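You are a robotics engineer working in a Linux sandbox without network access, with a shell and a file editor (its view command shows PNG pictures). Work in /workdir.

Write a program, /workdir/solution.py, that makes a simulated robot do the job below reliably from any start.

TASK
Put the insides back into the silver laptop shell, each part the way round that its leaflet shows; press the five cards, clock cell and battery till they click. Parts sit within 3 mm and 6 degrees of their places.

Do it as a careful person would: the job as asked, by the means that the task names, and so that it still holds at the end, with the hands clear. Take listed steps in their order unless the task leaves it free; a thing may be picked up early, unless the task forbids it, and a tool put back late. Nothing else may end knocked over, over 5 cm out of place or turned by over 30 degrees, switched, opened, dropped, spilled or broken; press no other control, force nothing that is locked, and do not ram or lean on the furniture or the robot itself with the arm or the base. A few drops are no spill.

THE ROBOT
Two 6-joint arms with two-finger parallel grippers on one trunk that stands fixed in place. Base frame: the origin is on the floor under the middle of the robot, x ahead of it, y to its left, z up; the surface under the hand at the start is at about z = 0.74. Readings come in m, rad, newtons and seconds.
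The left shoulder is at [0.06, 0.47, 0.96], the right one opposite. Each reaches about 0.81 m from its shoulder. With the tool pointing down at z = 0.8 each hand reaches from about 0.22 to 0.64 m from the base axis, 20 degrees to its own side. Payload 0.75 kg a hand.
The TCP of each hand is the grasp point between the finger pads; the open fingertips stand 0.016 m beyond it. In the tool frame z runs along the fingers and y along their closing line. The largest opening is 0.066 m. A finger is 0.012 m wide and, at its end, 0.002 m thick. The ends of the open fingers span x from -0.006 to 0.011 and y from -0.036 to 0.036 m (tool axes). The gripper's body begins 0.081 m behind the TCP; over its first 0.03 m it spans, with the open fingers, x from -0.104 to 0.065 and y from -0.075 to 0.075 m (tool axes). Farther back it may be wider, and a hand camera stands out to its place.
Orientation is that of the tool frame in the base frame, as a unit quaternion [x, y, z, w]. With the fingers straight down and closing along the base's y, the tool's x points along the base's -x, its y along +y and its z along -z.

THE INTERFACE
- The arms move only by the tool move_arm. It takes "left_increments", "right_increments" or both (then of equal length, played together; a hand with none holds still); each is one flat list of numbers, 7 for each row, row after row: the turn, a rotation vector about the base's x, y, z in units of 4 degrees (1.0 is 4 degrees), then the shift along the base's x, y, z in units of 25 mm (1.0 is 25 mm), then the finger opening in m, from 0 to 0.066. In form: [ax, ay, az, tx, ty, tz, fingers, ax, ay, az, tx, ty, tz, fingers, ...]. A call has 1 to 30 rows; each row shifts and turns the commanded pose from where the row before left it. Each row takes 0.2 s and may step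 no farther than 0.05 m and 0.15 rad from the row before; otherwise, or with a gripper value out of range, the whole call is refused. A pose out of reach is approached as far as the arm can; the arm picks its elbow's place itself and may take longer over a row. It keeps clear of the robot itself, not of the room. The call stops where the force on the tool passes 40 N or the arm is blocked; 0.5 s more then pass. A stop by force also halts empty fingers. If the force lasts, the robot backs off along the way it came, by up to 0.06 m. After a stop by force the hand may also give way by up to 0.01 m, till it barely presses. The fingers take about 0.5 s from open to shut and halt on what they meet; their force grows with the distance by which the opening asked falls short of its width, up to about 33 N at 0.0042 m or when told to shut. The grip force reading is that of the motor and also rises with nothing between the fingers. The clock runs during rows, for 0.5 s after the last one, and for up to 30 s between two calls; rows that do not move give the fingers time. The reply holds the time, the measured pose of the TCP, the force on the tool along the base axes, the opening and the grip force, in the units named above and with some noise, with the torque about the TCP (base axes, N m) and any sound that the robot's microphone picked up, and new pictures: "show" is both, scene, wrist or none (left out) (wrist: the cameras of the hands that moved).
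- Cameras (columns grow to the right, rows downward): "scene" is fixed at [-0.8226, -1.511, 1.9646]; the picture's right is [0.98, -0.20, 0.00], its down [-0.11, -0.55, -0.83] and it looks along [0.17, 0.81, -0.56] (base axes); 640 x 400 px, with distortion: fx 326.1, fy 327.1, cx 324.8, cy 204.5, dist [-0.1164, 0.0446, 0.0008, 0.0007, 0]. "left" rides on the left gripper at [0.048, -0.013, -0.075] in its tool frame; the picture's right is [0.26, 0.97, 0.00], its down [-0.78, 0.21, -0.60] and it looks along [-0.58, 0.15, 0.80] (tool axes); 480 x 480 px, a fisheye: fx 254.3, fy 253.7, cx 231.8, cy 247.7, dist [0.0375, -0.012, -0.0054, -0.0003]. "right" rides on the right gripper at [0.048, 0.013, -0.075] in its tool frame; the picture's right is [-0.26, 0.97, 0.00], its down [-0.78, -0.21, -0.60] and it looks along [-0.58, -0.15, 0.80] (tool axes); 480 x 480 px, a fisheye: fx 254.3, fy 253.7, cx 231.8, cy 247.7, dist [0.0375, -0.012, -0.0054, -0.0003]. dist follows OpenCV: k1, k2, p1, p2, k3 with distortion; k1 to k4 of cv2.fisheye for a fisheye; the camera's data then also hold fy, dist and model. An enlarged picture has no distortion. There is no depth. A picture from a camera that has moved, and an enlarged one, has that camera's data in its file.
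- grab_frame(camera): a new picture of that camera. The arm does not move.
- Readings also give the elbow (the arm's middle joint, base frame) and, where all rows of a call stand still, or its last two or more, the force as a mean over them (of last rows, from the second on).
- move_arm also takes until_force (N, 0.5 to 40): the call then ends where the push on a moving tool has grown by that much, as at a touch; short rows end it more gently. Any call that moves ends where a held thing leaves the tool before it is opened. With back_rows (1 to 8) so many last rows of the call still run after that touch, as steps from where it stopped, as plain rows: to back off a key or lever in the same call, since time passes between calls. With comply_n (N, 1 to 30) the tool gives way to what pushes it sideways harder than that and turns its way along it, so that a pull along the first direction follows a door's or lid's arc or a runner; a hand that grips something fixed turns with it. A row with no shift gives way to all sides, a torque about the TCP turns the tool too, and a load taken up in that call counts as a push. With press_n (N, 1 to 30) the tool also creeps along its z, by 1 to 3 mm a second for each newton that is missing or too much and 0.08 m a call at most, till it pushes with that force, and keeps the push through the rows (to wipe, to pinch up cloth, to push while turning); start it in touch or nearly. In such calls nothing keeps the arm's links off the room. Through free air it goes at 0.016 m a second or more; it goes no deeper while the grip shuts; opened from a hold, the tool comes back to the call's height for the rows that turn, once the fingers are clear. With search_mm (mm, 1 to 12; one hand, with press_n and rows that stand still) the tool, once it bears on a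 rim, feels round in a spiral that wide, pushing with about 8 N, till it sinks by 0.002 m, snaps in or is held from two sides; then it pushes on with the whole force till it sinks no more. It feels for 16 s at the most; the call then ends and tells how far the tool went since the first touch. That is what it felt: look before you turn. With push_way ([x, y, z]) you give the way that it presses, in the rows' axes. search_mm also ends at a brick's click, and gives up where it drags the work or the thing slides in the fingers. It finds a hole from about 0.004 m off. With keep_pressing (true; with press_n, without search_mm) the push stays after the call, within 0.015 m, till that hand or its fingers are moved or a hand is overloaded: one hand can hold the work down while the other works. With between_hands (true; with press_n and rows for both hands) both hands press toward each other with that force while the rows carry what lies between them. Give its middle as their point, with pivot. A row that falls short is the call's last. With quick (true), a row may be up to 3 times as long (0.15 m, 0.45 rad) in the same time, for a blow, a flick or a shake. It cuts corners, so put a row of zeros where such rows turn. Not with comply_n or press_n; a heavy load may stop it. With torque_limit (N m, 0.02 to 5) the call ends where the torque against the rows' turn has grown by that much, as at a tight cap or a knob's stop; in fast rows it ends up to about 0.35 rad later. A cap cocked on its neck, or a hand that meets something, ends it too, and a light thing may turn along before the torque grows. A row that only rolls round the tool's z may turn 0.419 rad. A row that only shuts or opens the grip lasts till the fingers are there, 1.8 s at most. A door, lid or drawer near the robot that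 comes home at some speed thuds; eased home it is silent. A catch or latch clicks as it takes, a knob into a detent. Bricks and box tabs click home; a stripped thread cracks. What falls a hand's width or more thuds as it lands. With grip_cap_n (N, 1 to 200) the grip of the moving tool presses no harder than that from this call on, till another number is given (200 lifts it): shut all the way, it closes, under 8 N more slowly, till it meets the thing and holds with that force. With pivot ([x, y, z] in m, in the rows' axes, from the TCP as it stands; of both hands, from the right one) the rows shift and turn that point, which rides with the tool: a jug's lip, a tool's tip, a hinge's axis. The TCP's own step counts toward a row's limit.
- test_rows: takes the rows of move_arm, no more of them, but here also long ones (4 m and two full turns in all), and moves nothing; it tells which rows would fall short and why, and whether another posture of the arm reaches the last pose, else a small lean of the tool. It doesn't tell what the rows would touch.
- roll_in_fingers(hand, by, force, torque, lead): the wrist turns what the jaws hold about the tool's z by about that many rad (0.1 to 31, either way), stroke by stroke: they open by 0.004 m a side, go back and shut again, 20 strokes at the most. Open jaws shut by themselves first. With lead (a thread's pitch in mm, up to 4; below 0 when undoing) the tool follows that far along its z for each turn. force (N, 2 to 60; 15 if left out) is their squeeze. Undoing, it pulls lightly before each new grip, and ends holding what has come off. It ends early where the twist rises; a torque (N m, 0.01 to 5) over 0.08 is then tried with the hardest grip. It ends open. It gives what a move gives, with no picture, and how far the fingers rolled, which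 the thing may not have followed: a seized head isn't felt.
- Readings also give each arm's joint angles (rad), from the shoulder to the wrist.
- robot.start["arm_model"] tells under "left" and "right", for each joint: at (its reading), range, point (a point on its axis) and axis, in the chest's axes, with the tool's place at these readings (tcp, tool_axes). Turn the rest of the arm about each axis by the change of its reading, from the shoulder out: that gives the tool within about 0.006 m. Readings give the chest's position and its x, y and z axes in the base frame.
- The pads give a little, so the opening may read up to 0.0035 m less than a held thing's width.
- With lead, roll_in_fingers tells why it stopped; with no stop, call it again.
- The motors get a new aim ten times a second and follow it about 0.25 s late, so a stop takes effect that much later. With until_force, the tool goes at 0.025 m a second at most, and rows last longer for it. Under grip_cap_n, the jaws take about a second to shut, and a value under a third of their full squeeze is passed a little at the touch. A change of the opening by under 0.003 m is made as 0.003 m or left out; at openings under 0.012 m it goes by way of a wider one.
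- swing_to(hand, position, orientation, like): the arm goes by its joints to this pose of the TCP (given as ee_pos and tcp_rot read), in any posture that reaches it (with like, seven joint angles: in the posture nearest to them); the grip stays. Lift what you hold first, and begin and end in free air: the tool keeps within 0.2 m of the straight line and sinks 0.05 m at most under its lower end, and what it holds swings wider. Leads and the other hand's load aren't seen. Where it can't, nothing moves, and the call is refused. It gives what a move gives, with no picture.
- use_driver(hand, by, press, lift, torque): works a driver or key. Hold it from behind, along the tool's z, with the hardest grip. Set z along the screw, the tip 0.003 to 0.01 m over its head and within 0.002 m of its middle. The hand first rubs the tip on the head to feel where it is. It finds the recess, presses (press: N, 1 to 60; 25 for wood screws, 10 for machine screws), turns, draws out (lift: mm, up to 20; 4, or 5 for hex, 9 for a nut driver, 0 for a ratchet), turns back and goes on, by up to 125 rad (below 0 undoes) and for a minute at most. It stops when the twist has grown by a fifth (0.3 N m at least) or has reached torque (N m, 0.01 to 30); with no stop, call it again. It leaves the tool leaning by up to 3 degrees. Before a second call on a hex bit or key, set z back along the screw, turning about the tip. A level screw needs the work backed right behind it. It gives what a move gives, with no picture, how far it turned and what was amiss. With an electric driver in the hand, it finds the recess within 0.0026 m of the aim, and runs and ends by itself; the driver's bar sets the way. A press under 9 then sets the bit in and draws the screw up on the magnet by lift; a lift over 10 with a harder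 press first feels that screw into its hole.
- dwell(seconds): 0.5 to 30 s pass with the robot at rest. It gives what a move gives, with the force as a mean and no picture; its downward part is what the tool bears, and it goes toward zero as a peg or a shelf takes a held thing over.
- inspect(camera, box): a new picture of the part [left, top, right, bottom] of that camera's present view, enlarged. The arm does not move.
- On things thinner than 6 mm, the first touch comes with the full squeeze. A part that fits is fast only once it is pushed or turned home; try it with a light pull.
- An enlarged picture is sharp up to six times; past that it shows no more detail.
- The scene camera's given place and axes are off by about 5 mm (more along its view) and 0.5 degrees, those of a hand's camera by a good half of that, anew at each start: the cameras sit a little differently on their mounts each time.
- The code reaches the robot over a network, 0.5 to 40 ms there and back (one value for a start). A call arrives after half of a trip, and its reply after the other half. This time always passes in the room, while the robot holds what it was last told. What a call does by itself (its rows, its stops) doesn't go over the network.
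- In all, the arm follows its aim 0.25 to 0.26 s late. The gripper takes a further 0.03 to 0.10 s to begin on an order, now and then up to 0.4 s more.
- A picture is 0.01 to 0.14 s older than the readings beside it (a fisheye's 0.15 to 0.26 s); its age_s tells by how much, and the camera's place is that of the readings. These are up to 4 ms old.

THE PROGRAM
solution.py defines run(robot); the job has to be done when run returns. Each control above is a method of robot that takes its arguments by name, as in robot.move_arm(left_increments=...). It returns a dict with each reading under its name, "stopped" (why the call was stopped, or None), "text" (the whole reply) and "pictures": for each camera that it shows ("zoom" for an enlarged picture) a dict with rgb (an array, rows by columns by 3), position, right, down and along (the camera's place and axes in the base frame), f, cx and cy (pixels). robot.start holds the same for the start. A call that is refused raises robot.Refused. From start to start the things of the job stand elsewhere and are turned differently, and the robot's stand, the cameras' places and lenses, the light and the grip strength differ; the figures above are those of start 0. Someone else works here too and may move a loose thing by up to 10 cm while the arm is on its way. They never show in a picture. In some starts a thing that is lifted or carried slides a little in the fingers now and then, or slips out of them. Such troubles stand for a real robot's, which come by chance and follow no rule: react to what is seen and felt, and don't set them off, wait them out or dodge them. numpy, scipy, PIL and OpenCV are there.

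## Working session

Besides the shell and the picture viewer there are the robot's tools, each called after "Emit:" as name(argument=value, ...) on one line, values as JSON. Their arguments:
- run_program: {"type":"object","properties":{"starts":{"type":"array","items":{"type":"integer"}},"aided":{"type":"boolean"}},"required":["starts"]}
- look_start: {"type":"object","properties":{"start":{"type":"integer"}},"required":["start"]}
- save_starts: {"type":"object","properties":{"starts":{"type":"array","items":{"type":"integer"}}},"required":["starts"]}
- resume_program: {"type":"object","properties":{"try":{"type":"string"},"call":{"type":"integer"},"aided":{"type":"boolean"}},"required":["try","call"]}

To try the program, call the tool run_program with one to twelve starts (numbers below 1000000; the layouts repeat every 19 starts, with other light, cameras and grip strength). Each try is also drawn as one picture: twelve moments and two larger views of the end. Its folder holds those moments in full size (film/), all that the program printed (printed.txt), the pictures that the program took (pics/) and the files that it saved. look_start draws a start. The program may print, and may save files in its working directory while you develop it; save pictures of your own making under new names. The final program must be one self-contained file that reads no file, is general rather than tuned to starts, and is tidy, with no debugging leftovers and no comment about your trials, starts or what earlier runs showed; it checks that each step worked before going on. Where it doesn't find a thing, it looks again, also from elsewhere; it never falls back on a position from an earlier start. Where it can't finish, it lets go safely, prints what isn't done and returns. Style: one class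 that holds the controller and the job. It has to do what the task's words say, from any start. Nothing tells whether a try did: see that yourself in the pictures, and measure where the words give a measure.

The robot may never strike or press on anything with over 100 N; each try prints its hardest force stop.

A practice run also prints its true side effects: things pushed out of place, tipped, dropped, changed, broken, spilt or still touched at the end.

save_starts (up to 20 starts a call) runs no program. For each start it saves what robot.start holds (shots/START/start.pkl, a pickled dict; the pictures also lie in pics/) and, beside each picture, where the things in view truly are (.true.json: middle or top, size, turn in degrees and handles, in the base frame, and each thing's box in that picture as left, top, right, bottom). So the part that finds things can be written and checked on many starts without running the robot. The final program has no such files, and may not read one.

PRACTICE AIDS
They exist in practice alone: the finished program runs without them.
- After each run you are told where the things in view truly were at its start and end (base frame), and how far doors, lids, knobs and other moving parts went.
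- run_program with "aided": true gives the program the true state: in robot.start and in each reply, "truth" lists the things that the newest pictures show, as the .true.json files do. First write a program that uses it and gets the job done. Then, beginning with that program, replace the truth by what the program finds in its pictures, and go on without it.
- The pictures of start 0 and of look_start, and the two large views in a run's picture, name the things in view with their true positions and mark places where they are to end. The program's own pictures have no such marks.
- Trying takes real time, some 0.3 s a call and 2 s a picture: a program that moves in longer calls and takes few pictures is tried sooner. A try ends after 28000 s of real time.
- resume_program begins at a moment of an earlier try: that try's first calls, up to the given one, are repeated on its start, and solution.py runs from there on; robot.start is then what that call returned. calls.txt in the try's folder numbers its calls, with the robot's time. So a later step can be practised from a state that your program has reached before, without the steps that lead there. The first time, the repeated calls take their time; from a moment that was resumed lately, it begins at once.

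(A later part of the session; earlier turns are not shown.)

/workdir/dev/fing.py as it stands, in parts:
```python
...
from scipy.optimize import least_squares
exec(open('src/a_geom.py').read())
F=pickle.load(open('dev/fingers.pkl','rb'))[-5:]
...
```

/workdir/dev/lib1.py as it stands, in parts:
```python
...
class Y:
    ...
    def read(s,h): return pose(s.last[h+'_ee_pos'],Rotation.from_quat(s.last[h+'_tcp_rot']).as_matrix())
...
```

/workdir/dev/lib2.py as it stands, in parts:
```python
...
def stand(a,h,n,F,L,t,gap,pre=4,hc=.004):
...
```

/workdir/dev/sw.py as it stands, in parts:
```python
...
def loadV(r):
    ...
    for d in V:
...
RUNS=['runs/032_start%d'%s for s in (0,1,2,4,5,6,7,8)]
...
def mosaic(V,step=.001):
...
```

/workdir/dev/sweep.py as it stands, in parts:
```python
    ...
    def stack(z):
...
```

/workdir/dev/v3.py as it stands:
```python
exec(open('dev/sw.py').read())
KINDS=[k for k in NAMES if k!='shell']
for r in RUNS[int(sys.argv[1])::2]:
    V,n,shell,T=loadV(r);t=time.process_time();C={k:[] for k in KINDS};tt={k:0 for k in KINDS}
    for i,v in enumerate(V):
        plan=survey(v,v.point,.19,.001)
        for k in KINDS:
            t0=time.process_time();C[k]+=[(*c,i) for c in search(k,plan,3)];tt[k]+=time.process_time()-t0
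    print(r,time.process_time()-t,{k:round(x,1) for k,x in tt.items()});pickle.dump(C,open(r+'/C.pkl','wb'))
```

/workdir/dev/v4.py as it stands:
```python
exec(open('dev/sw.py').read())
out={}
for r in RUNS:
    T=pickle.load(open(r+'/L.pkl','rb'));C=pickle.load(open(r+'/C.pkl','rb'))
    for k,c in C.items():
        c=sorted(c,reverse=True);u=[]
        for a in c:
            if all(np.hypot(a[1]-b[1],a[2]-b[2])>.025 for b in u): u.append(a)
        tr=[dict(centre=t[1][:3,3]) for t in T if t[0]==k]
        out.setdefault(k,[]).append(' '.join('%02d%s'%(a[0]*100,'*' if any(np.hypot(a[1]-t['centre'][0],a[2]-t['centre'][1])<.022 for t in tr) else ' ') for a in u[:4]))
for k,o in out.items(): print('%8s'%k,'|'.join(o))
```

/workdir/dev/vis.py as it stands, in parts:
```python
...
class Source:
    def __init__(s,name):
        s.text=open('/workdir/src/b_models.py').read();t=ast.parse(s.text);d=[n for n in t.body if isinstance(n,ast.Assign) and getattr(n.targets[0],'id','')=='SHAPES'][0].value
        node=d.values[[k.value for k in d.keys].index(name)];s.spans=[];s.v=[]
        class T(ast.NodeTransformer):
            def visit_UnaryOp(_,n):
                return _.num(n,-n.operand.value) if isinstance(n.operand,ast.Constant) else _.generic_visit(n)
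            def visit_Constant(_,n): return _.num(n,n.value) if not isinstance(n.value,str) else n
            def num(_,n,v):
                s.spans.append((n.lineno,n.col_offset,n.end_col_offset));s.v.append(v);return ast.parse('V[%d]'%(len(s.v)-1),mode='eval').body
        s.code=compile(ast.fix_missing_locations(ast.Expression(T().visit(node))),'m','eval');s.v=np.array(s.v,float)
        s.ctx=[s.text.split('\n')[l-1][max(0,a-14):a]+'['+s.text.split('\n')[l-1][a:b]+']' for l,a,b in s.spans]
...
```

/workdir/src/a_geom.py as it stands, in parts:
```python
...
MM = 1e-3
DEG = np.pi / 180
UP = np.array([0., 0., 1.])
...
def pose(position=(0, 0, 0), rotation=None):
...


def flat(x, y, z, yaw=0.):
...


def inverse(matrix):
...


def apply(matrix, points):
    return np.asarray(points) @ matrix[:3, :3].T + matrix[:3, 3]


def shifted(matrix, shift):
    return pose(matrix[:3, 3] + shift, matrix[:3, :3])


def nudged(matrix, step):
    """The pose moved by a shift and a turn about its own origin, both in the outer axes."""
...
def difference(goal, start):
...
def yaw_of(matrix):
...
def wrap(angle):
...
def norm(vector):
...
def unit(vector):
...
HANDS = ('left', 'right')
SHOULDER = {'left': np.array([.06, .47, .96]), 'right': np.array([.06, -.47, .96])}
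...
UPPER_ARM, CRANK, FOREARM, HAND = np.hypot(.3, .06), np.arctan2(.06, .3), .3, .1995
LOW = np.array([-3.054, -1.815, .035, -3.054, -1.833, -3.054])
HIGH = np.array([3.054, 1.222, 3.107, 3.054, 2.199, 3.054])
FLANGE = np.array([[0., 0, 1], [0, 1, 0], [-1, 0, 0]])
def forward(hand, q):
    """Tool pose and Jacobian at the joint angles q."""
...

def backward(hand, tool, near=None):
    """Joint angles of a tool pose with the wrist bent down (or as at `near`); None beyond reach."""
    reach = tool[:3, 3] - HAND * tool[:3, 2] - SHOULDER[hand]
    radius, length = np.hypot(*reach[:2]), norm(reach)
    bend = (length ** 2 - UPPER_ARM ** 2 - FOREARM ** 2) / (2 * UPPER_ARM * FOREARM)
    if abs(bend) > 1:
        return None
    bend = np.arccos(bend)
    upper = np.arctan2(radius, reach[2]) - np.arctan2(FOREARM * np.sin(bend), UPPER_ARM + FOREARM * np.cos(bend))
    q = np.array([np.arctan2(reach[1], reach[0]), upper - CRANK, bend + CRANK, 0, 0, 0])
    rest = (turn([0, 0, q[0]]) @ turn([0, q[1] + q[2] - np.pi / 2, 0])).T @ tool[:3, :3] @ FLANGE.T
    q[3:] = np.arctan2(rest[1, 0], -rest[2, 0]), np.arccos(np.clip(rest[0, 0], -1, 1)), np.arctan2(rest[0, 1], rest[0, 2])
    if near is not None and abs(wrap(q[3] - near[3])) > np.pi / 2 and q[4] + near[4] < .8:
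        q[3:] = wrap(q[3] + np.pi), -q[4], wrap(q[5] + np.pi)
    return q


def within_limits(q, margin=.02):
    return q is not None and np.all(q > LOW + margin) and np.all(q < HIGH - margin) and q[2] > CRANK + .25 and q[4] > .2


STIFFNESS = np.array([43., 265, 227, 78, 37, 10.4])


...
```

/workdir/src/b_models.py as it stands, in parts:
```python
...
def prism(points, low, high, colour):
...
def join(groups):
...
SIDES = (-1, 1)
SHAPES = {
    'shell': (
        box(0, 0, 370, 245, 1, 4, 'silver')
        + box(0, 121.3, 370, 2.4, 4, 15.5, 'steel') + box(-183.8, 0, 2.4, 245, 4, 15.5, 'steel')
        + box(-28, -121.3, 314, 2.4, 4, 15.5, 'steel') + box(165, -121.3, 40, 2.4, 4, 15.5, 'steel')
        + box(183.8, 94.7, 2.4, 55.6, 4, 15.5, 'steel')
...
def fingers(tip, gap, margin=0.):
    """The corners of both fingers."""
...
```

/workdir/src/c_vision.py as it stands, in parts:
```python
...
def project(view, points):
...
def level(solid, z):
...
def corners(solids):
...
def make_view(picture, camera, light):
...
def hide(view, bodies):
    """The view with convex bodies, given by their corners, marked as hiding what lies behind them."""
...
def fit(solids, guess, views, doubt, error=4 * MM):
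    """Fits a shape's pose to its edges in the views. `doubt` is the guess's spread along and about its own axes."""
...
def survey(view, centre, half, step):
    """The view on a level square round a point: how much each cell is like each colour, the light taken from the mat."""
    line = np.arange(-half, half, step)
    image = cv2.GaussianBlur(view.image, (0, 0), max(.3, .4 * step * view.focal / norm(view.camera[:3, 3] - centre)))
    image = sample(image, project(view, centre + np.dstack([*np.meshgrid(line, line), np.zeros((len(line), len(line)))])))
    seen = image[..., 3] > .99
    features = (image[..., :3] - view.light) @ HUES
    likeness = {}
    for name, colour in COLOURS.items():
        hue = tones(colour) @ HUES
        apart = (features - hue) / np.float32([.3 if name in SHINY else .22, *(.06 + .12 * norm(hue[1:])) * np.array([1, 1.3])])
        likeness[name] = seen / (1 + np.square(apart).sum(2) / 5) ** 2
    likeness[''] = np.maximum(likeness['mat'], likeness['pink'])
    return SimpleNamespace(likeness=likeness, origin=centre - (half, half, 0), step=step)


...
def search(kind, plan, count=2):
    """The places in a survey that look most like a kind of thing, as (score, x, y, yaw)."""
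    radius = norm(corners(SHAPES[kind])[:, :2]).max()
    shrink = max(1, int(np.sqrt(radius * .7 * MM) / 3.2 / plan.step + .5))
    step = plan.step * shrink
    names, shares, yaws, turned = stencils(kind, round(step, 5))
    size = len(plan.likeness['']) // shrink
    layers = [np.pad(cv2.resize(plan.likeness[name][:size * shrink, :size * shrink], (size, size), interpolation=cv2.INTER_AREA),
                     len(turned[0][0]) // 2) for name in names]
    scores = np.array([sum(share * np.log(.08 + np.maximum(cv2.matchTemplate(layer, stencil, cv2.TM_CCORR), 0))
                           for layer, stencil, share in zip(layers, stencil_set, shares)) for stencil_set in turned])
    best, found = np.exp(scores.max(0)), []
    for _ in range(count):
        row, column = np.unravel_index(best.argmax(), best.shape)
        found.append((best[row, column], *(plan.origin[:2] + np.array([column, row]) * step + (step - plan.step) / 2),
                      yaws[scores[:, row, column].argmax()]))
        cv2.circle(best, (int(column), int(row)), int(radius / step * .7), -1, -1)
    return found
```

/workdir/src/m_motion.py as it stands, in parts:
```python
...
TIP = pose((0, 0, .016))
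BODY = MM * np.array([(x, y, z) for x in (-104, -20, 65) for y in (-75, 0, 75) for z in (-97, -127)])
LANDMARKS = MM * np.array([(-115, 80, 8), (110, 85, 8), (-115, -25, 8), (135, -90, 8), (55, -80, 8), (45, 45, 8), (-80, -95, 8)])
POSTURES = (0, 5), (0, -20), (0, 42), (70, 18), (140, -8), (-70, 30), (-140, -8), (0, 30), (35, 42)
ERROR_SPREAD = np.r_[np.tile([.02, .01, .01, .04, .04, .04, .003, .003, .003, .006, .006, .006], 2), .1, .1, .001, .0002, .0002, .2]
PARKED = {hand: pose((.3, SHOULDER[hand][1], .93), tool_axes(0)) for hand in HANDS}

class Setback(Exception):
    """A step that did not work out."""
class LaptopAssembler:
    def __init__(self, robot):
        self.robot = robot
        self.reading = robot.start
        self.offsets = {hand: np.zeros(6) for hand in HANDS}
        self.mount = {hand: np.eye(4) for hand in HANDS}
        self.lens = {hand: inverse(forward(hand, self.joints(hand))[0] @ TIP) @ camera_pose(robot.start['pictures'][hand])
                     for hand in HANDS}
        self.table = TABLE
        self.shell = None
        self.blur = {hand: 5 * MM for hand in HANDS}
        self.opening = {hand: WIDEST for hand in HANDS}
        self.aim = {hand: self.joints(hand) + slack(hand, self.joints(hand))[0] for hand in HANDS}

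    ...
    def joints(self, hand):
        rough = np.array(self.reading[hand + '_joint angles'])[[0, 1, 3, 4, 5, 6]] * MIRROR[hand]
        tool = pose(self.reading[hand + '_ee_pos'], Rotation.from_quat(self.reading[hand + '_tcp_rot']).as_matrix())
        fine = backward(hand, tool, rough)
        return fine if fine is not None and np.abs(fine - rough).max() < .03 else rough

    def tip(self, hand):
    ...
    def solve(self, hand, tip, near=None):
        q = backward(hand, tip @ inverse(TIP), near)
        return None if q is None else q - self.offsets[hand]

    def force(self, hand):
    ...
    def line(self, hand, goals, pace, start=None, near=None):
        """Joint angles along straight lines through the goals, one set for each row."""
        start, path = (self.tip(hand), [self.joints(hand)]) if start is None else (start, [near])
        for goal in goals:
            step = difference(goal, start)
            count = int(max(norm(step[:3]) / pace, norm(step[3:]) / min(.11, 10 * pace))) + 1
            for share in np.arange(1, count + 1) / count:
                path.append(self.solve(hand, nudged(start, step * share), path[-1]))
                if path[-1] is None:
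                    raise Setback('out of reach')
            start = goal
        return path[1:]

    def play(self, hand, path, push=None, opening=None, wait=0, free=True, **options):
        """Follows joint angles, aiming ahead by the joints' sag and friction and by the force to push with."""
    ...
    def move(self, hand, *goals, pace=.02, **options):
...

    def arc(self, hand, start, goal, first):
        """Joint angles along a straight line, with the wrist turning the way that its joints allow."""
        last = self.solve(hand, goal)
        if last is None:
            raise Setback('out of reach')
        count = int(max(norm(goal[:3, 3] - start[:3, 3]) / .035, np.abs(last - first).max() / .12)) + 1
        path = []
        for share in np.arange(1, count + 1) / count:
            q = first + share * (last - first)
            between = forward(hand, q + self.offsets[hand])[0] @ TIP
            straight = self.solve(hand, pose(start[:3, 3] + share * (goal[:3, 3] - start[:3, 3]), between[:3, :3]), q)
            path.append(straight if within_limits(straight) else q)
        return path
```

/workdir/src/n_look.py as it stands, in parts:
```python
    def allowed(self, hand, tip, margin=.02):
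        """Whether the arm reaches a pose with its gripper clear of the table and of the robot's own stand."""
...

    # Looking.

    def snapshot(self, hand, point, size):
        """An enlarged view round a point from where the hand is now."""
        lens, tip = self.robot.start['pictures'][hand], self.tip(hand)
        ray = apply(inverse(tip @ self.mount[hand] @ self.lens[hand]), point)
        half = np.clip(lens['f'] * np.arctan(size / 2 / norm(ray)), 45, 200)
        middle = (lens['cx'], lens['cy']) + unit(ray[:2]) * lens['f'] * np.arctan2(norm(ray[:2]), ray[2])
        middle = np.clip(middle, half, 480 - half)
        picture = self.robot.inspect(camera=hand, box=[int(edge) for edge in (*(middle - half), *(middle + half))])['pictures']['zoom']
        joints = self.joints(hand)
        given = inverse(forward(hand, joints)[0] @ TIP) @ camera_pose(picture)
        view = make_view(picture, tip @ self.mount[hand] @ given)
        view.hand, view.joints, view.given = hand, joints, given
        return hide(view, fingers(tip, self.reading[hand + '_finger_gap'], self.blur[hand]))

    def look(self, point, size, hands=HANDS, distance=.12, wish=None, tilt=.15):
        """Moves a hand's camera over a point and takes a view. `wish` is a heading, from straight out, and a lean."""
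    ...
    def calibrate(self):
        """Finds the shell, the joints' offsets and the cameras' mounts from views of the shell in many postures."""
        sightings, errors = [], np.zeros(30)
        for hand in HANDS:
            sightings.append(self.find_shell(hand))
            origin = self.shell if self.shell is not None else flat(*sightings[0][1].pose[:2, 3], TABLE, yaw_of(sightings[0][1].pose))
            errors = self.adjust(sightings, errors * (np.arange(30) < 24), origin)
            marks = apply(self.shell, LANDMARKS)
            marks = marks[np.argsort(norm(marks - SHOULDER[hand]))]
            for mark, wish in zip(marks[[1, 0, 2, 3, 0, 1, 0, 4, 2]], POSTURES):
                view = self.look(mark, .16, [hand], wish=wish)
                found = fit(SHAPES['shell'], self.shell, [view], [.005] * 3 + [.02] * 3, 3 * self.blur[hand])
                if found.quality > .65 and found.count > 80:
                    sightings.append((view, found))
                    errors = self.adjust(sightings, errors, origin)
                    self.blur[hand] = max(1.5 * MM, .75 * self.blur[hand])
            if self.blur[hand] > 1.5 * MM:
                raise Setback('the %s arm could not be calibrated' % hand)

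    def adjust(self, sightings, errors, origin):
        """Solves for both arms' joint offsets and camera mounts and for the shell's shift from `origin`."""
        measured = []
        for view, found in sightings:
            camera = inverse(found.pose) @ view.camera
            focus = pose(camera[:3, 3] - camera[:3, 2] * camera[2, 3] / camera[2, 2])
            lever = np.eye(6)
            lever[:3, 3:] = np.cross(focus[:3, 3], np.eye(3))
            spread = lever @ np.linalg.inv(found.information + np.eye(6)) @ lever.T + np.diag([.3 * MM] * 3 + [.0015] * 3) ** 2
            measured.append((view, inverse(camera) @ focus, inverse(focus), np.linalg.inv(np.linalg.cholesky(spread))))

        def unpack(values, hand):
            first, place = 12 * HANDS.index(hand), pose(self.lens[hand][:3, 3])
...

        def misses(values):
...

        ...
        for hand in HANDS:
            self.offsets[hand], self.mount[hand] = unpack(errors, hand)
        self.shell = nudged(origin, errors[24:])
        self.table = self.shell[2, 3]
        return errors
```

```bash
cd /workdir; python3 - <<'E'
s=open('src/c_vision.py').read()
s=s.replace("/ 3.2 / plan.step","/ 2.2 / plan.step")
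open('src/c_vision.py','w').write(s)
s=open('src/a_geom.py').read()
s=s.replace('''def apply(matrix, points):
    return np.asarray(points) @ matrix[:3, :3].T + matrix[:3, 3]
''','''def apply(matrix, points):
    """Points moved by a pose, or by each of many poses."""
    origin = matrix[:3, 3] if matrix.ndim == 2 else matrix[..., None, :3, 3]
    return np.asarray(points) @ np.swapaxes(matrix[..., :3, :3], -1, -2) + origin
''')
a=s.index('def backward');b=s.index('STIFFNESS =')
s=s[:a]+'''def backward(hand, tool, near=None):
    """Joint angles of one or many tool poses, with the wrist bent down (or as at `near`); NaN beyond reach."""
    x, y, z = np.moveaxis(tool[..., :3, 3] - HAND * tool[..., :3, 2] - SHOULDER[hand], -1, 0)
    bend = (x * x + y * y + z * z - UPPER_ARM ** 2 - FOREARM ** 2) / (2 * UPPER_ARM * FOREARM)
    bend = np.arccos(np.where(np.abs(bend) <= 1, bend, np.nan))
    waist = np.arctan2(y, x)
    upper = np.arctan2(np.hypot(x, y), z) - np.arctan2(FOREARM * np.sin(bend), UPPER_ARM + FOREARM * np.cos(bend))
    along = np.stack([np.sin(upper + bend) * np.cos(waist), np.sin(upper + bend) * np.sin(waist), np.cos(upper + bend)], -1)
    across = np.stack([-np.sin(waist), np.cos(waist), 0 * waist], -1)
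    rest = np.stack([along, across, np.cross(along, across)], -2) @ tool[..., :3, :3] @ FLANGE.T
    q = np.stack([waist, upper - CRANK, bend + CRANK, np.arctan2(rest[..., 1, 0], -rest[..., 2, 0]),
                  np.arccos(np.clip(rest[..., 0, 0], -1, 1)), np.arctan2(rest[..., 0, 1], rest[..., 0, 2])], -1)
    if near is not None and abs(wrap(q[3] - near[3])) > np.pi / 2 and q[4] + near[4] < .8:
        q[3:] = wrap(q[3] + np.pi), -q[4], wrap(q[5] + np.pi)
    return q


def leeway(q):
    """How far joint angles stay from their limits and from a stretched elbow or wrist; negative beyond."""
    return np.nan_to_num(np.minimum(q - LOW, HIGH - q).min(-1), nan=-1)


'''+s[b:]
s=s.replace("LOW = np.array([-3.054, -1.815, .035, -3.054, -1.833, -3.054])","LOW = np.array([-1.9, -1.815, CRANK + .23, -2.5, .18, -3.054])").replace("HIGH = np.array([3.054, 1.222, 3.107, 3.054, 2.199, 3.054])","HIGH = np.array([1.9, 1.222, 3.107, 2.5, 2.199, 3.054])")
open('src/a_geom.py','w').write(s)

s=open('src/b_models.py').read()
s+='''

def finger_skin():
    """Points on the surface of one finger, close together at its end."""
    rings = []
    for depth in (0, 2, 5, 9, 14, 20, 28, 38, 50, 62, 80):
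        across, thick = np.linspace(-6 - .09 * depth, 6 + .33 * depth, 7), 2 + .29 * depth
        rings += [(x, y, -depth) for x in across for y in (0, thick)] + [(x, thick / 2, -depth) for x in across[[0, -1]]]
    return MM * np.array(rings)


SKIN = finger_skin()
BODY = MM * np.array([(x, y, z) for x in np.linspace(-104, 65, 7) for y in np.linspace(-75, 75, 5) for z in (-97, -127)])


def gripper(gap):
    return np.vstack([(SKIN + (0, gap / 2, 0)) * (1, side, 1) for side in SIDES] + [BODY])


def clearance(points, things, most=.012):
    """The least distance, up to `most`, from each set of points to the things."""
    flat_points = points.reshape(-1, 3)
    least = np.full(len(flat_points), most)
    for thing in things:
        hull = apply(thing.pose, corners(thing.solids))
        near = np.flatnonzero(np.all((flat_points < hull.max(0) + most) & (flat_points > hull.min(0) - (most, most, 1)), 1))
        local = apply(inverse(thing.pose), flat_points[near])
        for solid in thing.solids if len(near) else []:
            close = np.all((local[:, :2] > solid.outline.min(0) - most) & (local[:, :2] < solid.outline.max(0) + most), 1)
            close &= local[:, 2] < solid.high + most
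            normals = unit(np.roll(solid.outline, -1, 0) - solid.outline) @ [[0, -1], [1, 0]]
            aside = (local[close, :2] @ normals.T - (solid.outline * normals).sum(1)).max(1)
            least[near[close]] = np.minimum(least[near[close]], np.maximum(aside, local[close, 2] - solid.high))
    return least.reshape(points.shape[:-1]).min(-1)


# The leaflet's steps: each part, what it sits on, and its place there (x, y, z in mm, turn in degrees).
STEPS = (
    ('blower', 'shell', -128, 31.8, 4, 0), ('jack', 'shell', 136.6, -108.2, 4, 0), ('board', 'shell', -22.5, -25.3, 7.8, 0),
    ('chip', 'board', -35.5, 57.4, 5.6, 0), ('pipe', 'board', -91.5, 57.4, -1, 0),
    ('memory', 'board', 49.8, 47.5, 5.1, 0), ('memory', 'board', 49.8, -40.8, 5.1, 0), ('cell', 'board', 2.7, -63, 4.5, 0),
    ('modem', 'board', -41.5, -63, 5.1, 0), ('radio', 'board', -41.5, -16.8, 5.1, 0), ('storage', 'board', 6.7, 57.4, 5.1, 0),
    ('port', 'shell', 164, -92.1, 4, 0), ('reader', 'shell', 92, -92.1, 4, 0),
    ('caddy', 'shell', -143, -66.2, 4, 0), ('drive', 'shell', 120.7, 1.9, 4, 0),
    ('speaker', 'shell', -122, 96, 4, 0), ('speaker', 'shell', 122, 96, 4, 0), ('battery', 'shell', 0, 94.8, 4, 0),
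    ('hinge', 'shell', -161, 96.1, 9.8, 180), ('hinge', 'shell', 161, 96.1, 9.8, 0))
CARDS = ('memory', 'storage', 'modem', 'radio')
THIN = (*CARDS, 'chip', 'cell')
CLICKING = (*CARDS, 'cell', 'battery')
EQUAL_TURNS = {'speaker': (0, 180), 'cell': range(0, 360, 15)}
PEDESTAL = .0135

# Where to pinch each part: x, y, the closing line's direction, the width there, the fingertips' height, and a cost.
PINCHES = {
    'blower': [(0, y, 0, 60, 3, abs(y) / 20) for y in (-10, 0, 10)] + [(x, 0, 90, 60, 3, abs(x) / 20) for x in (-10, 0, 10)],
    'jack': [(0, 0, 0, 12, 6.5, 0), (0, 0, 90, 16, 6.5, .2)],
    'board': [(0, 0, 0, 26, 5, 0), (0, 0, 90, 26, 5, 0)],
    'chip': [(0, 0, 0, 34.8, -.5, 0), (0, 0, 90, 34.8, -.5, .2)],
    'pipe': [(-20, 28, 90, 7.7, 9.5, .2), (-10, 28, 90, 7.7, 9.5, 0), (16, 12.7, 39, 7.7, 9.5, .3)],
    'memory': [(0, y, 0, 30, -.7, abs(y) / 20) for y in (-12, 0, 12)],
    'storage': [(0, 0, 0, 22, -.7, .6), (0, 0, 90, 42, -.7, 0)],
    'modem': [(0, 0, 0, 26, -.7, .6), (0, 0, 90, 22, -.7, 0)],
    'radio': [(0, 0, 0, 30, -.7, .6), (0, 0, 90, 27, -.7, 0)],
    'cell': [(0, 0, direction, 20, .3, 0) for direction in range(0, 180, 30)],
    'port': [(5, 0, 90, 34, 2.5, 0), (5, -12, 0, 15, 2.5, .5), (5, 12, 0, 15, 2.5, .5)],
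    'reader': [(0, -4, 0, 53.8, 2.5, .2), (-8, -4, 90, 32.8, 2.5, 0)],
    'speaker': [(0, 0, 0, 24, 4, 0), (0, 0, 90, 38, 6, .1), (0, 0, 0, 24, 6, .2)],
    'battery': [(x, 0, 90, 44, 10.5, abs(x) / 12) for x in (-24, -12, 0, 12, 24)],
    'hinge': [(11.5, 0, 0, 6, 25, 0), (11.5, 0, 90, 12, 25, .2)],
}
'''
open('src/b_models.py','w').write(s)

s=open('src/m_motion.py').read()
s=s.replace("BODY = MM * np.array([(x, y, z) for x in (-104, -20, 65) for y in (-75, 0, 75) for z in (-97, -127)])\n","")
s=s.replace("return fine if fine is not None and np.abs","return fine if np.abs")
s=s.replace('''        q = backward(hand, tip @ inverse(TIP), near)
        return None if q is None else q - self.offsets[hand]
''','''        return backward(hand, tip @ inverse(TIP), near) - self.offsets[hand]
''').replace("if path[-1] is None:","if np.isnan(path[-1]).any():")
s=s.replace('''        self.shell = None
''','''        self.shell = SimpleNamespace(kind='shell', solids=SHAPES['shell'], pose=None)
        self.parts = []
        for kind, base, x, y, z, yaw in STEPS:
            base = next(thing for thing in (self.shell, *self.parts) if thing.kind == base)
            self.parts.append(SimpleNamespace(kind=kind, solids=SHAPES[kind], pose=None, base=base, clicked=False,
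                                              home=flat(x * MM, y * MM, z * MM, yaw * DEG)))
        self.clutter = []
        self.mat = None
        self.held = {hand: None for hand in HANDS}
        self.light = {hand: 0 for hand in HANDS}
''')
a=s.index('    def arc(')
s=s[:a]+'''    def allowed(self, hand, tips, margin=.02):
        """Whether the arm reaches poses with its gripper clear of the table and of the robot's own stand."""
        body = apply(tips, BODY)
        return ((body[..., 2].min(-1) > self.table + .028) & (tips[..., 0, 3] > .175)
                & np.all((body[..., 0] > .16) | (body[..., 2] > .93), -1) & (leeway(self.solve(hand, tips)) > margin))

    def raised(self, hand, tip, height):
        """A pose with the hand and its load above a height, drawn in as far as the arm's reach needs."""
        hold = self.held[hand]
        lowest = np.vstack([*fingers(tip, self.opening[hand]), *([apply(tip @ hold.place, corners(hold.part.solids))] if hold else [])])
        inward = unit((SHOULDER[hand] - tip[:3, 3]) * (1, 1, 0))
        for back in np.arange(0, .15, .005):
            goal = shifted(tip, UP * max(0, height - lowest[:, 2].min()) + inward * back)
            if leeway(self.solve(hand, goal)) > -.01:
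                return goal
        return tip

    def arc(self, hand, start, goal, first, height):
        """Joint angles along a straight line above a height, with the wrist turning the way that its joints allow."""
        last = self.solve(hand, goal)
        if np.isnan(last).any():
            raise Setback('out of reach')
        count = int(max(norm(goal[:3, 3] - start[:3, 3]) / .035, np.abs(last - first).max() / .12)) + 1
        path = []
        for share in np.arange(1, count + 1) / count:
            q = first + share * (last - first)
            axes = forward(hand, q + self.offsets[hand])[0][:3, :3]
            straight = self.solve(hand, self.raised(hand, pose(start[:3, 3] + share * (goal - start)[:3, 3], axes), height), q)
            path.append(straight if leeway(straight) > -.01 else q)
        return path

    def travel(self, hand, goal, **options):
        """Takes a hand to a pose, above everything on the table and with the other hand out of the way."""
        other = HANDS[hand == 'left']
        if norm(self.tip(other)[:2, 3] - goal[:2, 3]) < .36 and norm(self.tip(other)[:3, 3] - PARKED[other][:3, 3]) > .05:
            self.travel(other, PARKED[other])
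        start = self.tip(hand)
        step = difference(goal, start)
        if norm(step[:2]) < .012 and norm(step[3:]) < .15:
            return self.move(hand, goal, **options)
        height = self.table + .075
        if self.held[hand]:
            route = np.linspace(start[:2, 3], goal[:2, 3], 20)
            reach = .12 + norm(corners(self.held[hand].part.solids)).max()
            if all(thing.kind != 'hinge' or norm(route - thing.pose[:2, 3]).min() > reach for thing in self.things()):
                height = self.table + .042
        first, last = (self.raised(hand, tip, height) for tip in (start, goal))
        path = self.line(hand, [first], .015) if first[2, 3] > start[2, 3] else []
        path += self.arc(hand, first, last, path[-1] if path else self.joints(hand), height)
        path += self.line(hand, [goal], .015, last, path[-1]) if last[2, 3] > goal[2, 3] else []
        if self.play(hand, path, **options):
            raise Setback('the %s arm was stopped on its way' % hand)
'''
open('src/m_motion.py','w').write(s)

s=open('src/n_look.py').read()
s=s[s.index('\n    # Looking.'):]
s=s.replace("view = make_view(picture, tip @ self.mount[hand] @ given)\n        view.hand, view.joints, view.given = hand, joints, given","view = make_view(picture, tip @ self.mount[hand] @ given, self.light[hand])\n        view.hand, view.joints, view.given, view.point, self.light[hand] = hand, joints, given, point, view.light")
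s=s.replace("origin = self.shell if self.shell is not None else flat(","origin = self.shell.pose if hand != HANDS[0] else flat(").replace("apply(self.shell, LANDMARKS)","apply(self.shell.pose, LANDMARKS)").replace("self.shell, [view]","self.shell.pose, [view]")
s=s.replace("self.shell = nudged(origin, errors[24:])\n        self.table = self.shell[2, 3]","self.shell.pose = nudged(origin, errors[24:])\n        self.table = self.shell.pose[2, 3]")
open('src/n_look.py','w').write(s)
E
(OMP_NUM_THREADS=1 python3 dev/v3.py 0 & OMP_NUM_THREADS=1 python3 dev/v3.py 1; wait) | tail -1; python3 dev/v4.py
```

```text
runs/032_start7 19.530145258000005 {'board': 3.3, 'blower': 1.4, 'caddy': 1.1, 'drive': 1.3, 'reader': 1.5, 'port': 0.8, 'jack': 1.4, 'speaker': 0.4, 'hinge': 0.6, 'pipe': 0.8, 'chip': 0.8, 'battery': 1.1, 'memory': 1.6, 'storage': 0.8, 'modem': 0.5, 'radio': 0.6, 'cell': 0.0}
   board 55* 23  22  22 |57* 24  21  21 |53* 25  22  22 |54* 23  23  21 |50* 24  22  21 |52* 22  22  21 |53* 22  21  21 |55* 23  21  21 
  blower 67* 37  37  36 |62* 41  39  39 |64* 38  36  34 |53* 38  37  35 |64* 39  35  35 |61* 38  37  35 |66* 41  39  38 |55* 39  38  37 
   caddy 60* 37  37  36 |52* 37  37  36 |59* 39  37  37 |59* 40  38  37 |62* 38  37  36 |52* 38  38  36 |58* 39  38  35 |51* 40  38  38 
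   drive 65* 40  36  34 |66* 41  38  35 |64* 43  37  35 |65* 39  38  37 |67* 42  35  33 |67* 46  39  36 |67* 37  35  34 |64* 40  40  38 
  reader 64* 33  31  31 |64* 33  32  32 |68* 35  32  32 |69* 34  32  32 |67* 34  32  32 |70* 32  32  31 |67* 32  32  32 |57* 33  32  32 
    port 71* 46  40  39 |66* 44  44  38 |64* 46  45  43 |61* 48  43  41 |65* 46  45  43 |49* 47  46  46 |69* 49  47  41 |67* 45  41  38 
    jack 45* 36  33  33 |46* 35  33  29 |42* 36  35  34 |41* 33  30  28 |42* 34  34  28 |43* 34  32  30 |40* 38  34  33 |46* 36  28  28 
 speaker 71* 57* 53  37 |68* 57* 53  40 |67* 57* 54  39 |71* 69* 49  40 |71* 65* 53  40 |74* 72* 54  39 |72* 62* 46  39 |74* 70* 52  41 
   hinge 72* 67* 49  45 |68* 66* 48  44 |70* 64* 48  45 |64* 48* 47  47 |61* 61* 51  46 |70* 63* 44  43 |68* 61* 47  44 |71* 63* 48  42 
    pipe 62* 39  38  35 |67* 39  36  31 |68* 39  32  30 |68* 41  31  31 |63* 38  37  37 |70* 38  36  32 |70* 41  38  32 |61* 40  32  31 
    chip 58* 42  41  39 |60* 41  39  39 |59* 41  40  40 |59* 45  41  36 |56* 41  39  37 |61* 43  42  37 |56* 41  40  36 |58* 42  40  36 
 battery 67* 41  41  38 |78* 42  40  37 |67* 38  38  38 |64* 49  42  40 |64* 55  43  37 |67* 47  45  39 |66* 43  38  37 |69* 40  39  38 
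  memory 65* 62* 32  30 |59* 56* 30  29 |65* 64* 31  30 |65* 64* 32  29 |59* 58* 30  30*|67* 60* 31  31 |59* 59* 30  29 |63* 63* 32  30 
 storage 64* 44  37  37 |71* 42  34  34 |68* 40  36  33 |61* 44  42  35 |61* 41  39  38 |66* 46  42  37 |62* 45  36  35 |64* 43  43  36 
   modem 58* 42  32  30 |54* 43  31  30 |55* 42  31  29 |52* 44  32  32 |50* 41  33  30 |53* 41  37  31 |54* 40  33  31 |57* 41  35  31 
   radio 62* 39  39  38 |56* 41  40  39 |65* 40  39  39 |59* 40  40  40 |58* 39  39  38 |62* 41  41  40 |60* 39  39  38 |57* 40  40  40 
    cell 66* 53  51  50 |72* 55  53  53 |74* 56  53  52 |72* 54  53  50 |73* 55  55  53 |74* 55  52  51 |77* 55  54  52 |73* 53  52  52 
```

```bash
cd /workdir; cat > src/o_find.py <<'E'

    # Finding the parts.

    def things(self, *without):
        """Everything that is known to lie on the table."""
        without = [*without, *(hold.part for hold in self.held.values() if hold)]
        return [thing for thing in (self.shell, *self.parts, *self.clutter)
                if thing.pose is not None and all(thing is not other for other in without)]

    def masked(self, views, part):
        """The views without what stands in front of a part."""
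        low = corners(part.solids)[:, 2].min() + (part.pose[2, 3] if part.pose is not None else self.table)
        over = [thing for thing in self.things(part) if thing.kind in PINCHES and thing.pose[2, 3] > low + MM
                or thing.kind == 'hinge']
        bodies = [apply(thing.pose, corners([solid])) for thing in over for solid in thing.solids]
        return [hide(view, [body for body in bodies if apply(inverse(view.camera), body)[:, 2].min() > .01]) for view in views]

    def recognise(self, kind, guess, views, error):
        """The best fit of a kind of part near a guess, whichever way round it lies."""
        tilt = .1 if kind == 'pipe' else .03
        doubt = [error, error, .004, tilt, tilt, .1 if kind != 'cell' else .001]
        length, width, _ = np.ptp(corners(SHAPES[kind]), axis=0)
        turns = 1 if kind in EQUAL_TURNS else 4 if abs(length - width) < .0045 else 2
        return max((fit(SHAPES[kind], guess @ flat(0, 0, 0, 2 * np.pi * k / turns), views, doubt, error) for k in range(turns)),
                   key=lambda found: found.quality)

    def spot(self, part, views):
        """Seeks a part in wide views, passing over the places where other parts are known to be."""
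        candidates = [(*candidate, view) for view in views for candidate in search(part.kind, view.plan)]
        others = [other for other in self.things(part) if other.kind == part.kind or other.kind in THIN and part.kind in THIN]
        tried, best = [other.pose[:2, 3] for other in others], None
        for score, x, y, yaw, view in sorted(candidates, key=lambda candidate: -candidate[0]):
            if score < .33 or best and score < best.score or len(tried) > len(others) + 5:
                break
            if any(norm(spot - (x, y)) < .02 for spot in tried) or cv2.pointPolygonTest(self.mat, (x, y), True) < -.06:
                continue
            tried.append(np.array([x, y]))
            point, eye = np.array([x, y, view.point[2]]), view.camera[:3, 3]
            near = sorted((other for other in views if np.abs(project(other, point) - 240).max() < 220),
                          key=lambda other: unit(point - other.camera[:3, 3])[2])[:3]
            under = self.surface(point, part)
            for z in [under] + [self.table + PEDESTAL] * (part.kind in THIN and under > self.table):
                middle = eye + (point - eye) * (eye[2] - z - part.solids[0].high) / (eye[2] - point[2])
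                found = self.recognise(part.kind, flat(*middle[:2], z, yaw), near, .005)
                found.score = score * min(1, found.quality / .75)
                if found.quality > .45 and (not best or (found.score, found.quality) > (best.score, best.quality)):
                    best = found
        if best and best.score > (.5 if part.kind == 'cell' else .36):
            part.pose = best.pose
            return True
        return False

    def surface(self, point, *without):
        """The height of whatever lies under a point."""
        heights = self.table + np.arange(0, .03, .001)
        free = clearance(np.array([[(*point[:2], z)] for z in heights]), self.things(*without)) > 0
        return heights[np.argmax(free)]

    def overview(self, x, y):
        view = self.look(np.array([x, y, self.table + .008]), .38, [HANDS[int(y < 0)]], distance=.3, tilt=0)
        view.plan = survey(view, view.point, .19, .001)
        return view

    def sweep(self):
        """Looks over the whole table and finds the parts that are not in their places."""
        views = [self.overview(x, y * side) for side in SIDES for x, y in SWEEP]
        self.chart(views)
        loose = [part for part in self.parts if not self.seated(part)]
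        for part in loose:
            part.pose = None
        for part in sorted(loose, key=lambda part: -norm(corners(part.solids)).max()):
            self.spot(part, views)

    def chart(self, views):
        """Finds the mat, the pink pads and the leaflet."""
        step, origin = .004, np.array([.1, -.8])
        shares, total = np.zeros((2, 400, 400)), np.full((400, 400), 1e-9)
        for view in views:
            plan = survey(view, np.array([.9, 0, self.table]), .8, step)
            ground = np.dstack([*np.meshgrid(*(origin[:, None] + np.arange(400) * step)), np.full((400, 400), self.table)])
            weight = plan.seen * unit(ground - view.camera[:3, 3])[..., 2] ** 16
            shares += weight * [plan.likeness['mat'], plan.likeness['pink']]
            total += weight

        def patches(mask, size):
            mask = cv2.morphologyEx(np.uint8(mask), cv2.MORPH_OPEN, np.ones((size, size)))
            outlines = cv2.findContours(mask, cv2.RETR_EXTERNAL, cv2.CHAIN_APPROX_SIMPLE)[0]
            return [origin + outline[:, 0] * step for outline in outlines if cv2.contourArea(outline) > 200]

        def thing(kind, outline, slabs):
            outline = cv2.convexHull(np.float32(outline))[:, 0] / MM
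            solids = join(prism(outline + (back, 0), 0, high, 'white') for back, high in slabs)
            return SimpleNamespace(kind=kind, solids=solids, pose=flat(0, 0, self.table))

        mat, pink = shares / total > .35
        self.mat = cv2.convexHull(np.float32(np.vstack(patches(mat, 7))))
        inside = cv2.fillConvexPoly(np.zeros((400, 400), np.uint8), np.int32((self.mat - origin) / step), 1) > 0
        pink = cv2.morphologyEx(np.uint8(pink & inside), cv2.MORPH_CLOSE, np.ones((5, 5))) > 0
        self.clutter = [thing('pad', cv2.boxPoints(cv2.minAreaRect(np.float32(outline))), [(0, 5.5)]) for outline in patches(pink, 3)]
        self.clutter += [thing('leaflet', outline, [(.3 * high - 12, high) for high in range(40, 360, 40)])
                         for outline in patches(inside & ~mat & ~pink & (total > 1e-6), 17) if outline[:, 0].min() > .6]

    def seated(self, part):
        """Whether a part, as last seen, is in its place."""
        if part.pose is None or part.base.pose is None or part.base is not self.shell and not self.seated(part.base):
            return False
        miss = inverse(part.base.pose @ part.home) @ part.pose
        askew = min(abs(wrap(yaw_of(miss) - yaw * DEG)) for yaw in EQUAL_TURNS.get(part.kind, [0])) if part.kind != 'cell' else 0
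        return norm(miss[:2, 3]) < 2 * MM and askew < 4 * DEG and apply(miss, level(part.solids[0], 0))[:, 2].max() < 1.6 * MM
E
python3 - <<'E'
s=open('/workdir/src/c_vision.py').read()
s=s.replace("return SimpleNamespace(likeness=likeness, origin","return SimpleNamespace(likeness=likeness, seen=seen, origin")
open('/workdir/src/c_vision.py','w').write(s)
s=open('/workdir/src/m_motion.py').read()
s=s.replace("PARKED =","SWEEP = (.29, .13), (.48, .11), (.67, .11), (.67, .32), (.48, .32), (.29, .32), (.29, .53), (.48, .53), (.67, .53)\nPARKED =")
open('/workdir/src/m_motion.py','w').write(s)
E
cat > dev/off.py <<'E'
exec(open('dev/sw.py').read())
exec(''.join(open(f).read() for f in sorted(glob.glob('src/[m-z]_*.py'))))
def offline(start):
    return LaptopAssembler(SimpleNamespace(start=pickle.load(open('shots/%d/start.pkl'%start,'rb'))))
def draw(a,im,step=.001):
    px=lambda p:np.int32(np.c_[.8-p[:,1],.85-p[:,0]]/step)
    for t in a.things():
        for s in t.solids[:1] if t.kind in('leaflet','shell','board') else t.solids: cv2.polylines(im,[px(apply(t.pose,level(s,s.high)))],True,(255,0,255))
    cv2.polylines(im,[px(a.mat[:,0])],True,(255,255,0));return im
E
cat > dev/v8.py <<'E'
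exec(open('dev/off.py').read())
for r in RUNS[int(sys.argv[1])::2]:
    V,n,shell,T=loadV(r);a=offline(0);a.shell.pose=shell;a.table=shell[2,3];it=iter(V);t=time.process_time()
    def ov(x,y): v=next(it);v.plan=survey(v,v.point,.19,.001);return v
    a.overview=ov;a.sweep();L=pickle.load(open(r+'/L.pkl','rb'));o=''
    for p in a.parts:
        if p.pose is None: o+=p.kind+' MISSING ';continue
        d=min((difference(p.pose,l[1]) for l in L if l[0]==p.kind),key=lambda d:norm(d[:3]))
        if norm(d[:3])>.002 or norm(d[3:])>3*DEG and p.kind not in('cell','speaker'): o+='%s %s %s '%(p.kind,d[:3]*1e3,d[3:]/DEG)
    print(r,'%.0fs'%(time.process_time()-t),[c.kind for c in a.clutter],o)
    cv2.imwrite('/tmp/m%s.png'%r[-1],draw(a,mosaic(V))[...,::-1]);pickle.dump((a.shell,a.parts,a.clutter,a.mat,a.table),open(r+'/W.pkl','wb'))
E
(OMP_NUM_THREADS=1 python3 dev/v8.py 0 & OMP_NUM_THREADS=1 python3 dev/v8.py 1; wait)
```

```text
Traceback (most recent call last):
  File "/workdir/dev/v8.py", line 5, in <module>
    a.overview=ov;a.sweep();L=pickle.load(open(r+'/L.pkl','rb'));o=''
                  ~~~~~~~^^
  File "<string>", line 336, in sweep
  File "<string>", line 306, in spot
TypeError: can't multiply sequence by non-int of type 'numpy.bool'
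Traceback (most recent call last):
  File "/workdir/dev/v8.py", line 5, in <module>
    a.overview=ov;a.sweep();L=pickle.load(open(r+'/L.pkl','rb'));o=''
                  ~~~~~~~^^
  File "<string>", line 336, in sweep
  File "<string>", line 306, in spot
TypeError: can't multiply sequence by non-int of type 'numpy.bool'
```

```bash
cd /workdir; python3 - <<'E'
s=open('/workdir/src/o_find.py').read()
s=s.replace("for z in [under] + [self.table + PEDESTAL] * (part.kind in THIN and under > self.table):","for z in (under, self.table + PEDESTAL) if part.kind in THIN and under > self.table else (under,):")
open('/workdir/src/o_find.py','w').write(s)
E
(OMP_NUM_THREADS=1 python3 dev/v8.py 0 & OMP_NUM_THREADS=1 python3 dev/v8.py 1; wait)
```

```text
runs/032_start1 28s ['pad', 'pad', 'leaflet'] jack [ 0.28 -0.03 -0.18] [ 0.02 -0.01  5.49] pipe [-0.35 -0.68  2.91] [-5.33  2.01 -0.15] cell [ 0.53 -0.72 -2.03] [  0.15  -0.03 -90.24] storage [ 2.14  0.58 -6.41] [ 0.02 -0.23 -0.09] 
runs/032_start4 29s ['pad', 'pad', 'leaflet'] jack [-0.37 -0.11  0.25] [ -0.17  -0.11 -16.46] pipe [-0.1  -0.56  2.54] [-1.75  0.77  0.36] radio [ 2.02 -1.93 -1.39] [  0.09   0.33 -90.16] 
runs/032_start6 30s ['pad', 'pad', 'leaflet'] jack [-0.35 -0.24  0.26] [-0.1   0.18 -6.16] pipe [0.1  0.79 7.32] [-3.23 -0.26  1.04] memory [ 0.71  0.3  -2.82] [ 0.03  0.06 -0.17] cell [ 0.85 -0.64 -2.13] [  0.03  -0.14 -96.91] 
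runs/032_start8 29s ['pad', 'pad', 'leaflet'] memory [-2.69 -0.07  0.4 ] [ 0.04 -0.05  0.12] modem [-0.06  3.9  -0.12] [ -0.13   0.23 177.47] 
runs/032_start0 28s ['pad', 'pad', 'leaflet'] jack [ 0.43 -0.18  0.14] [ -0.11  -0.07 -11.92] chip [ 1.45 -0.83 -4.58] [ 0.02 -0.03  1.41] modem [ 0.28  0.09 -0.02] [-0.01  0.13 -3.  ] 
runs/032_start2 29s ['pad', 'pad', 'leaflet'] cell [ 1.68 -0.38 -2.97] [ -0.02  -0.04 -90.88] modem [ 0.22  3.79 -0.83] [ -0.1    0.08 179.69] radio [ 2.37 -2.32 -1.42] [  0.06   0.27 -90.07] 
runs/032_start5 29s ['pad', 'pad', 'leaflet'] jack [-0.43  0.41  0.62] [-0.06  0.04  7.86] pipe [0.44 0.36 1.94] [-0.13 -1.87  0.37] memory [ 1.44  0.21 -5.55] [ 0.04 -0.15  0.12] cell [ 1.53 -0.03 -3.12] [  0.05  -0.04 -93.24] 
runs/032_start7 29s ['pad', 'pad', 'leaflet'] jack [-0.06 -0.15  0.03] [0.   0.03 6.98] pipe [-0.78  0.38  7.97] [6.63 0.89 0.8 ] cell [ 2.48 -0.12 -5.83] [  0.07  -0.05 -90.1 ] 
```

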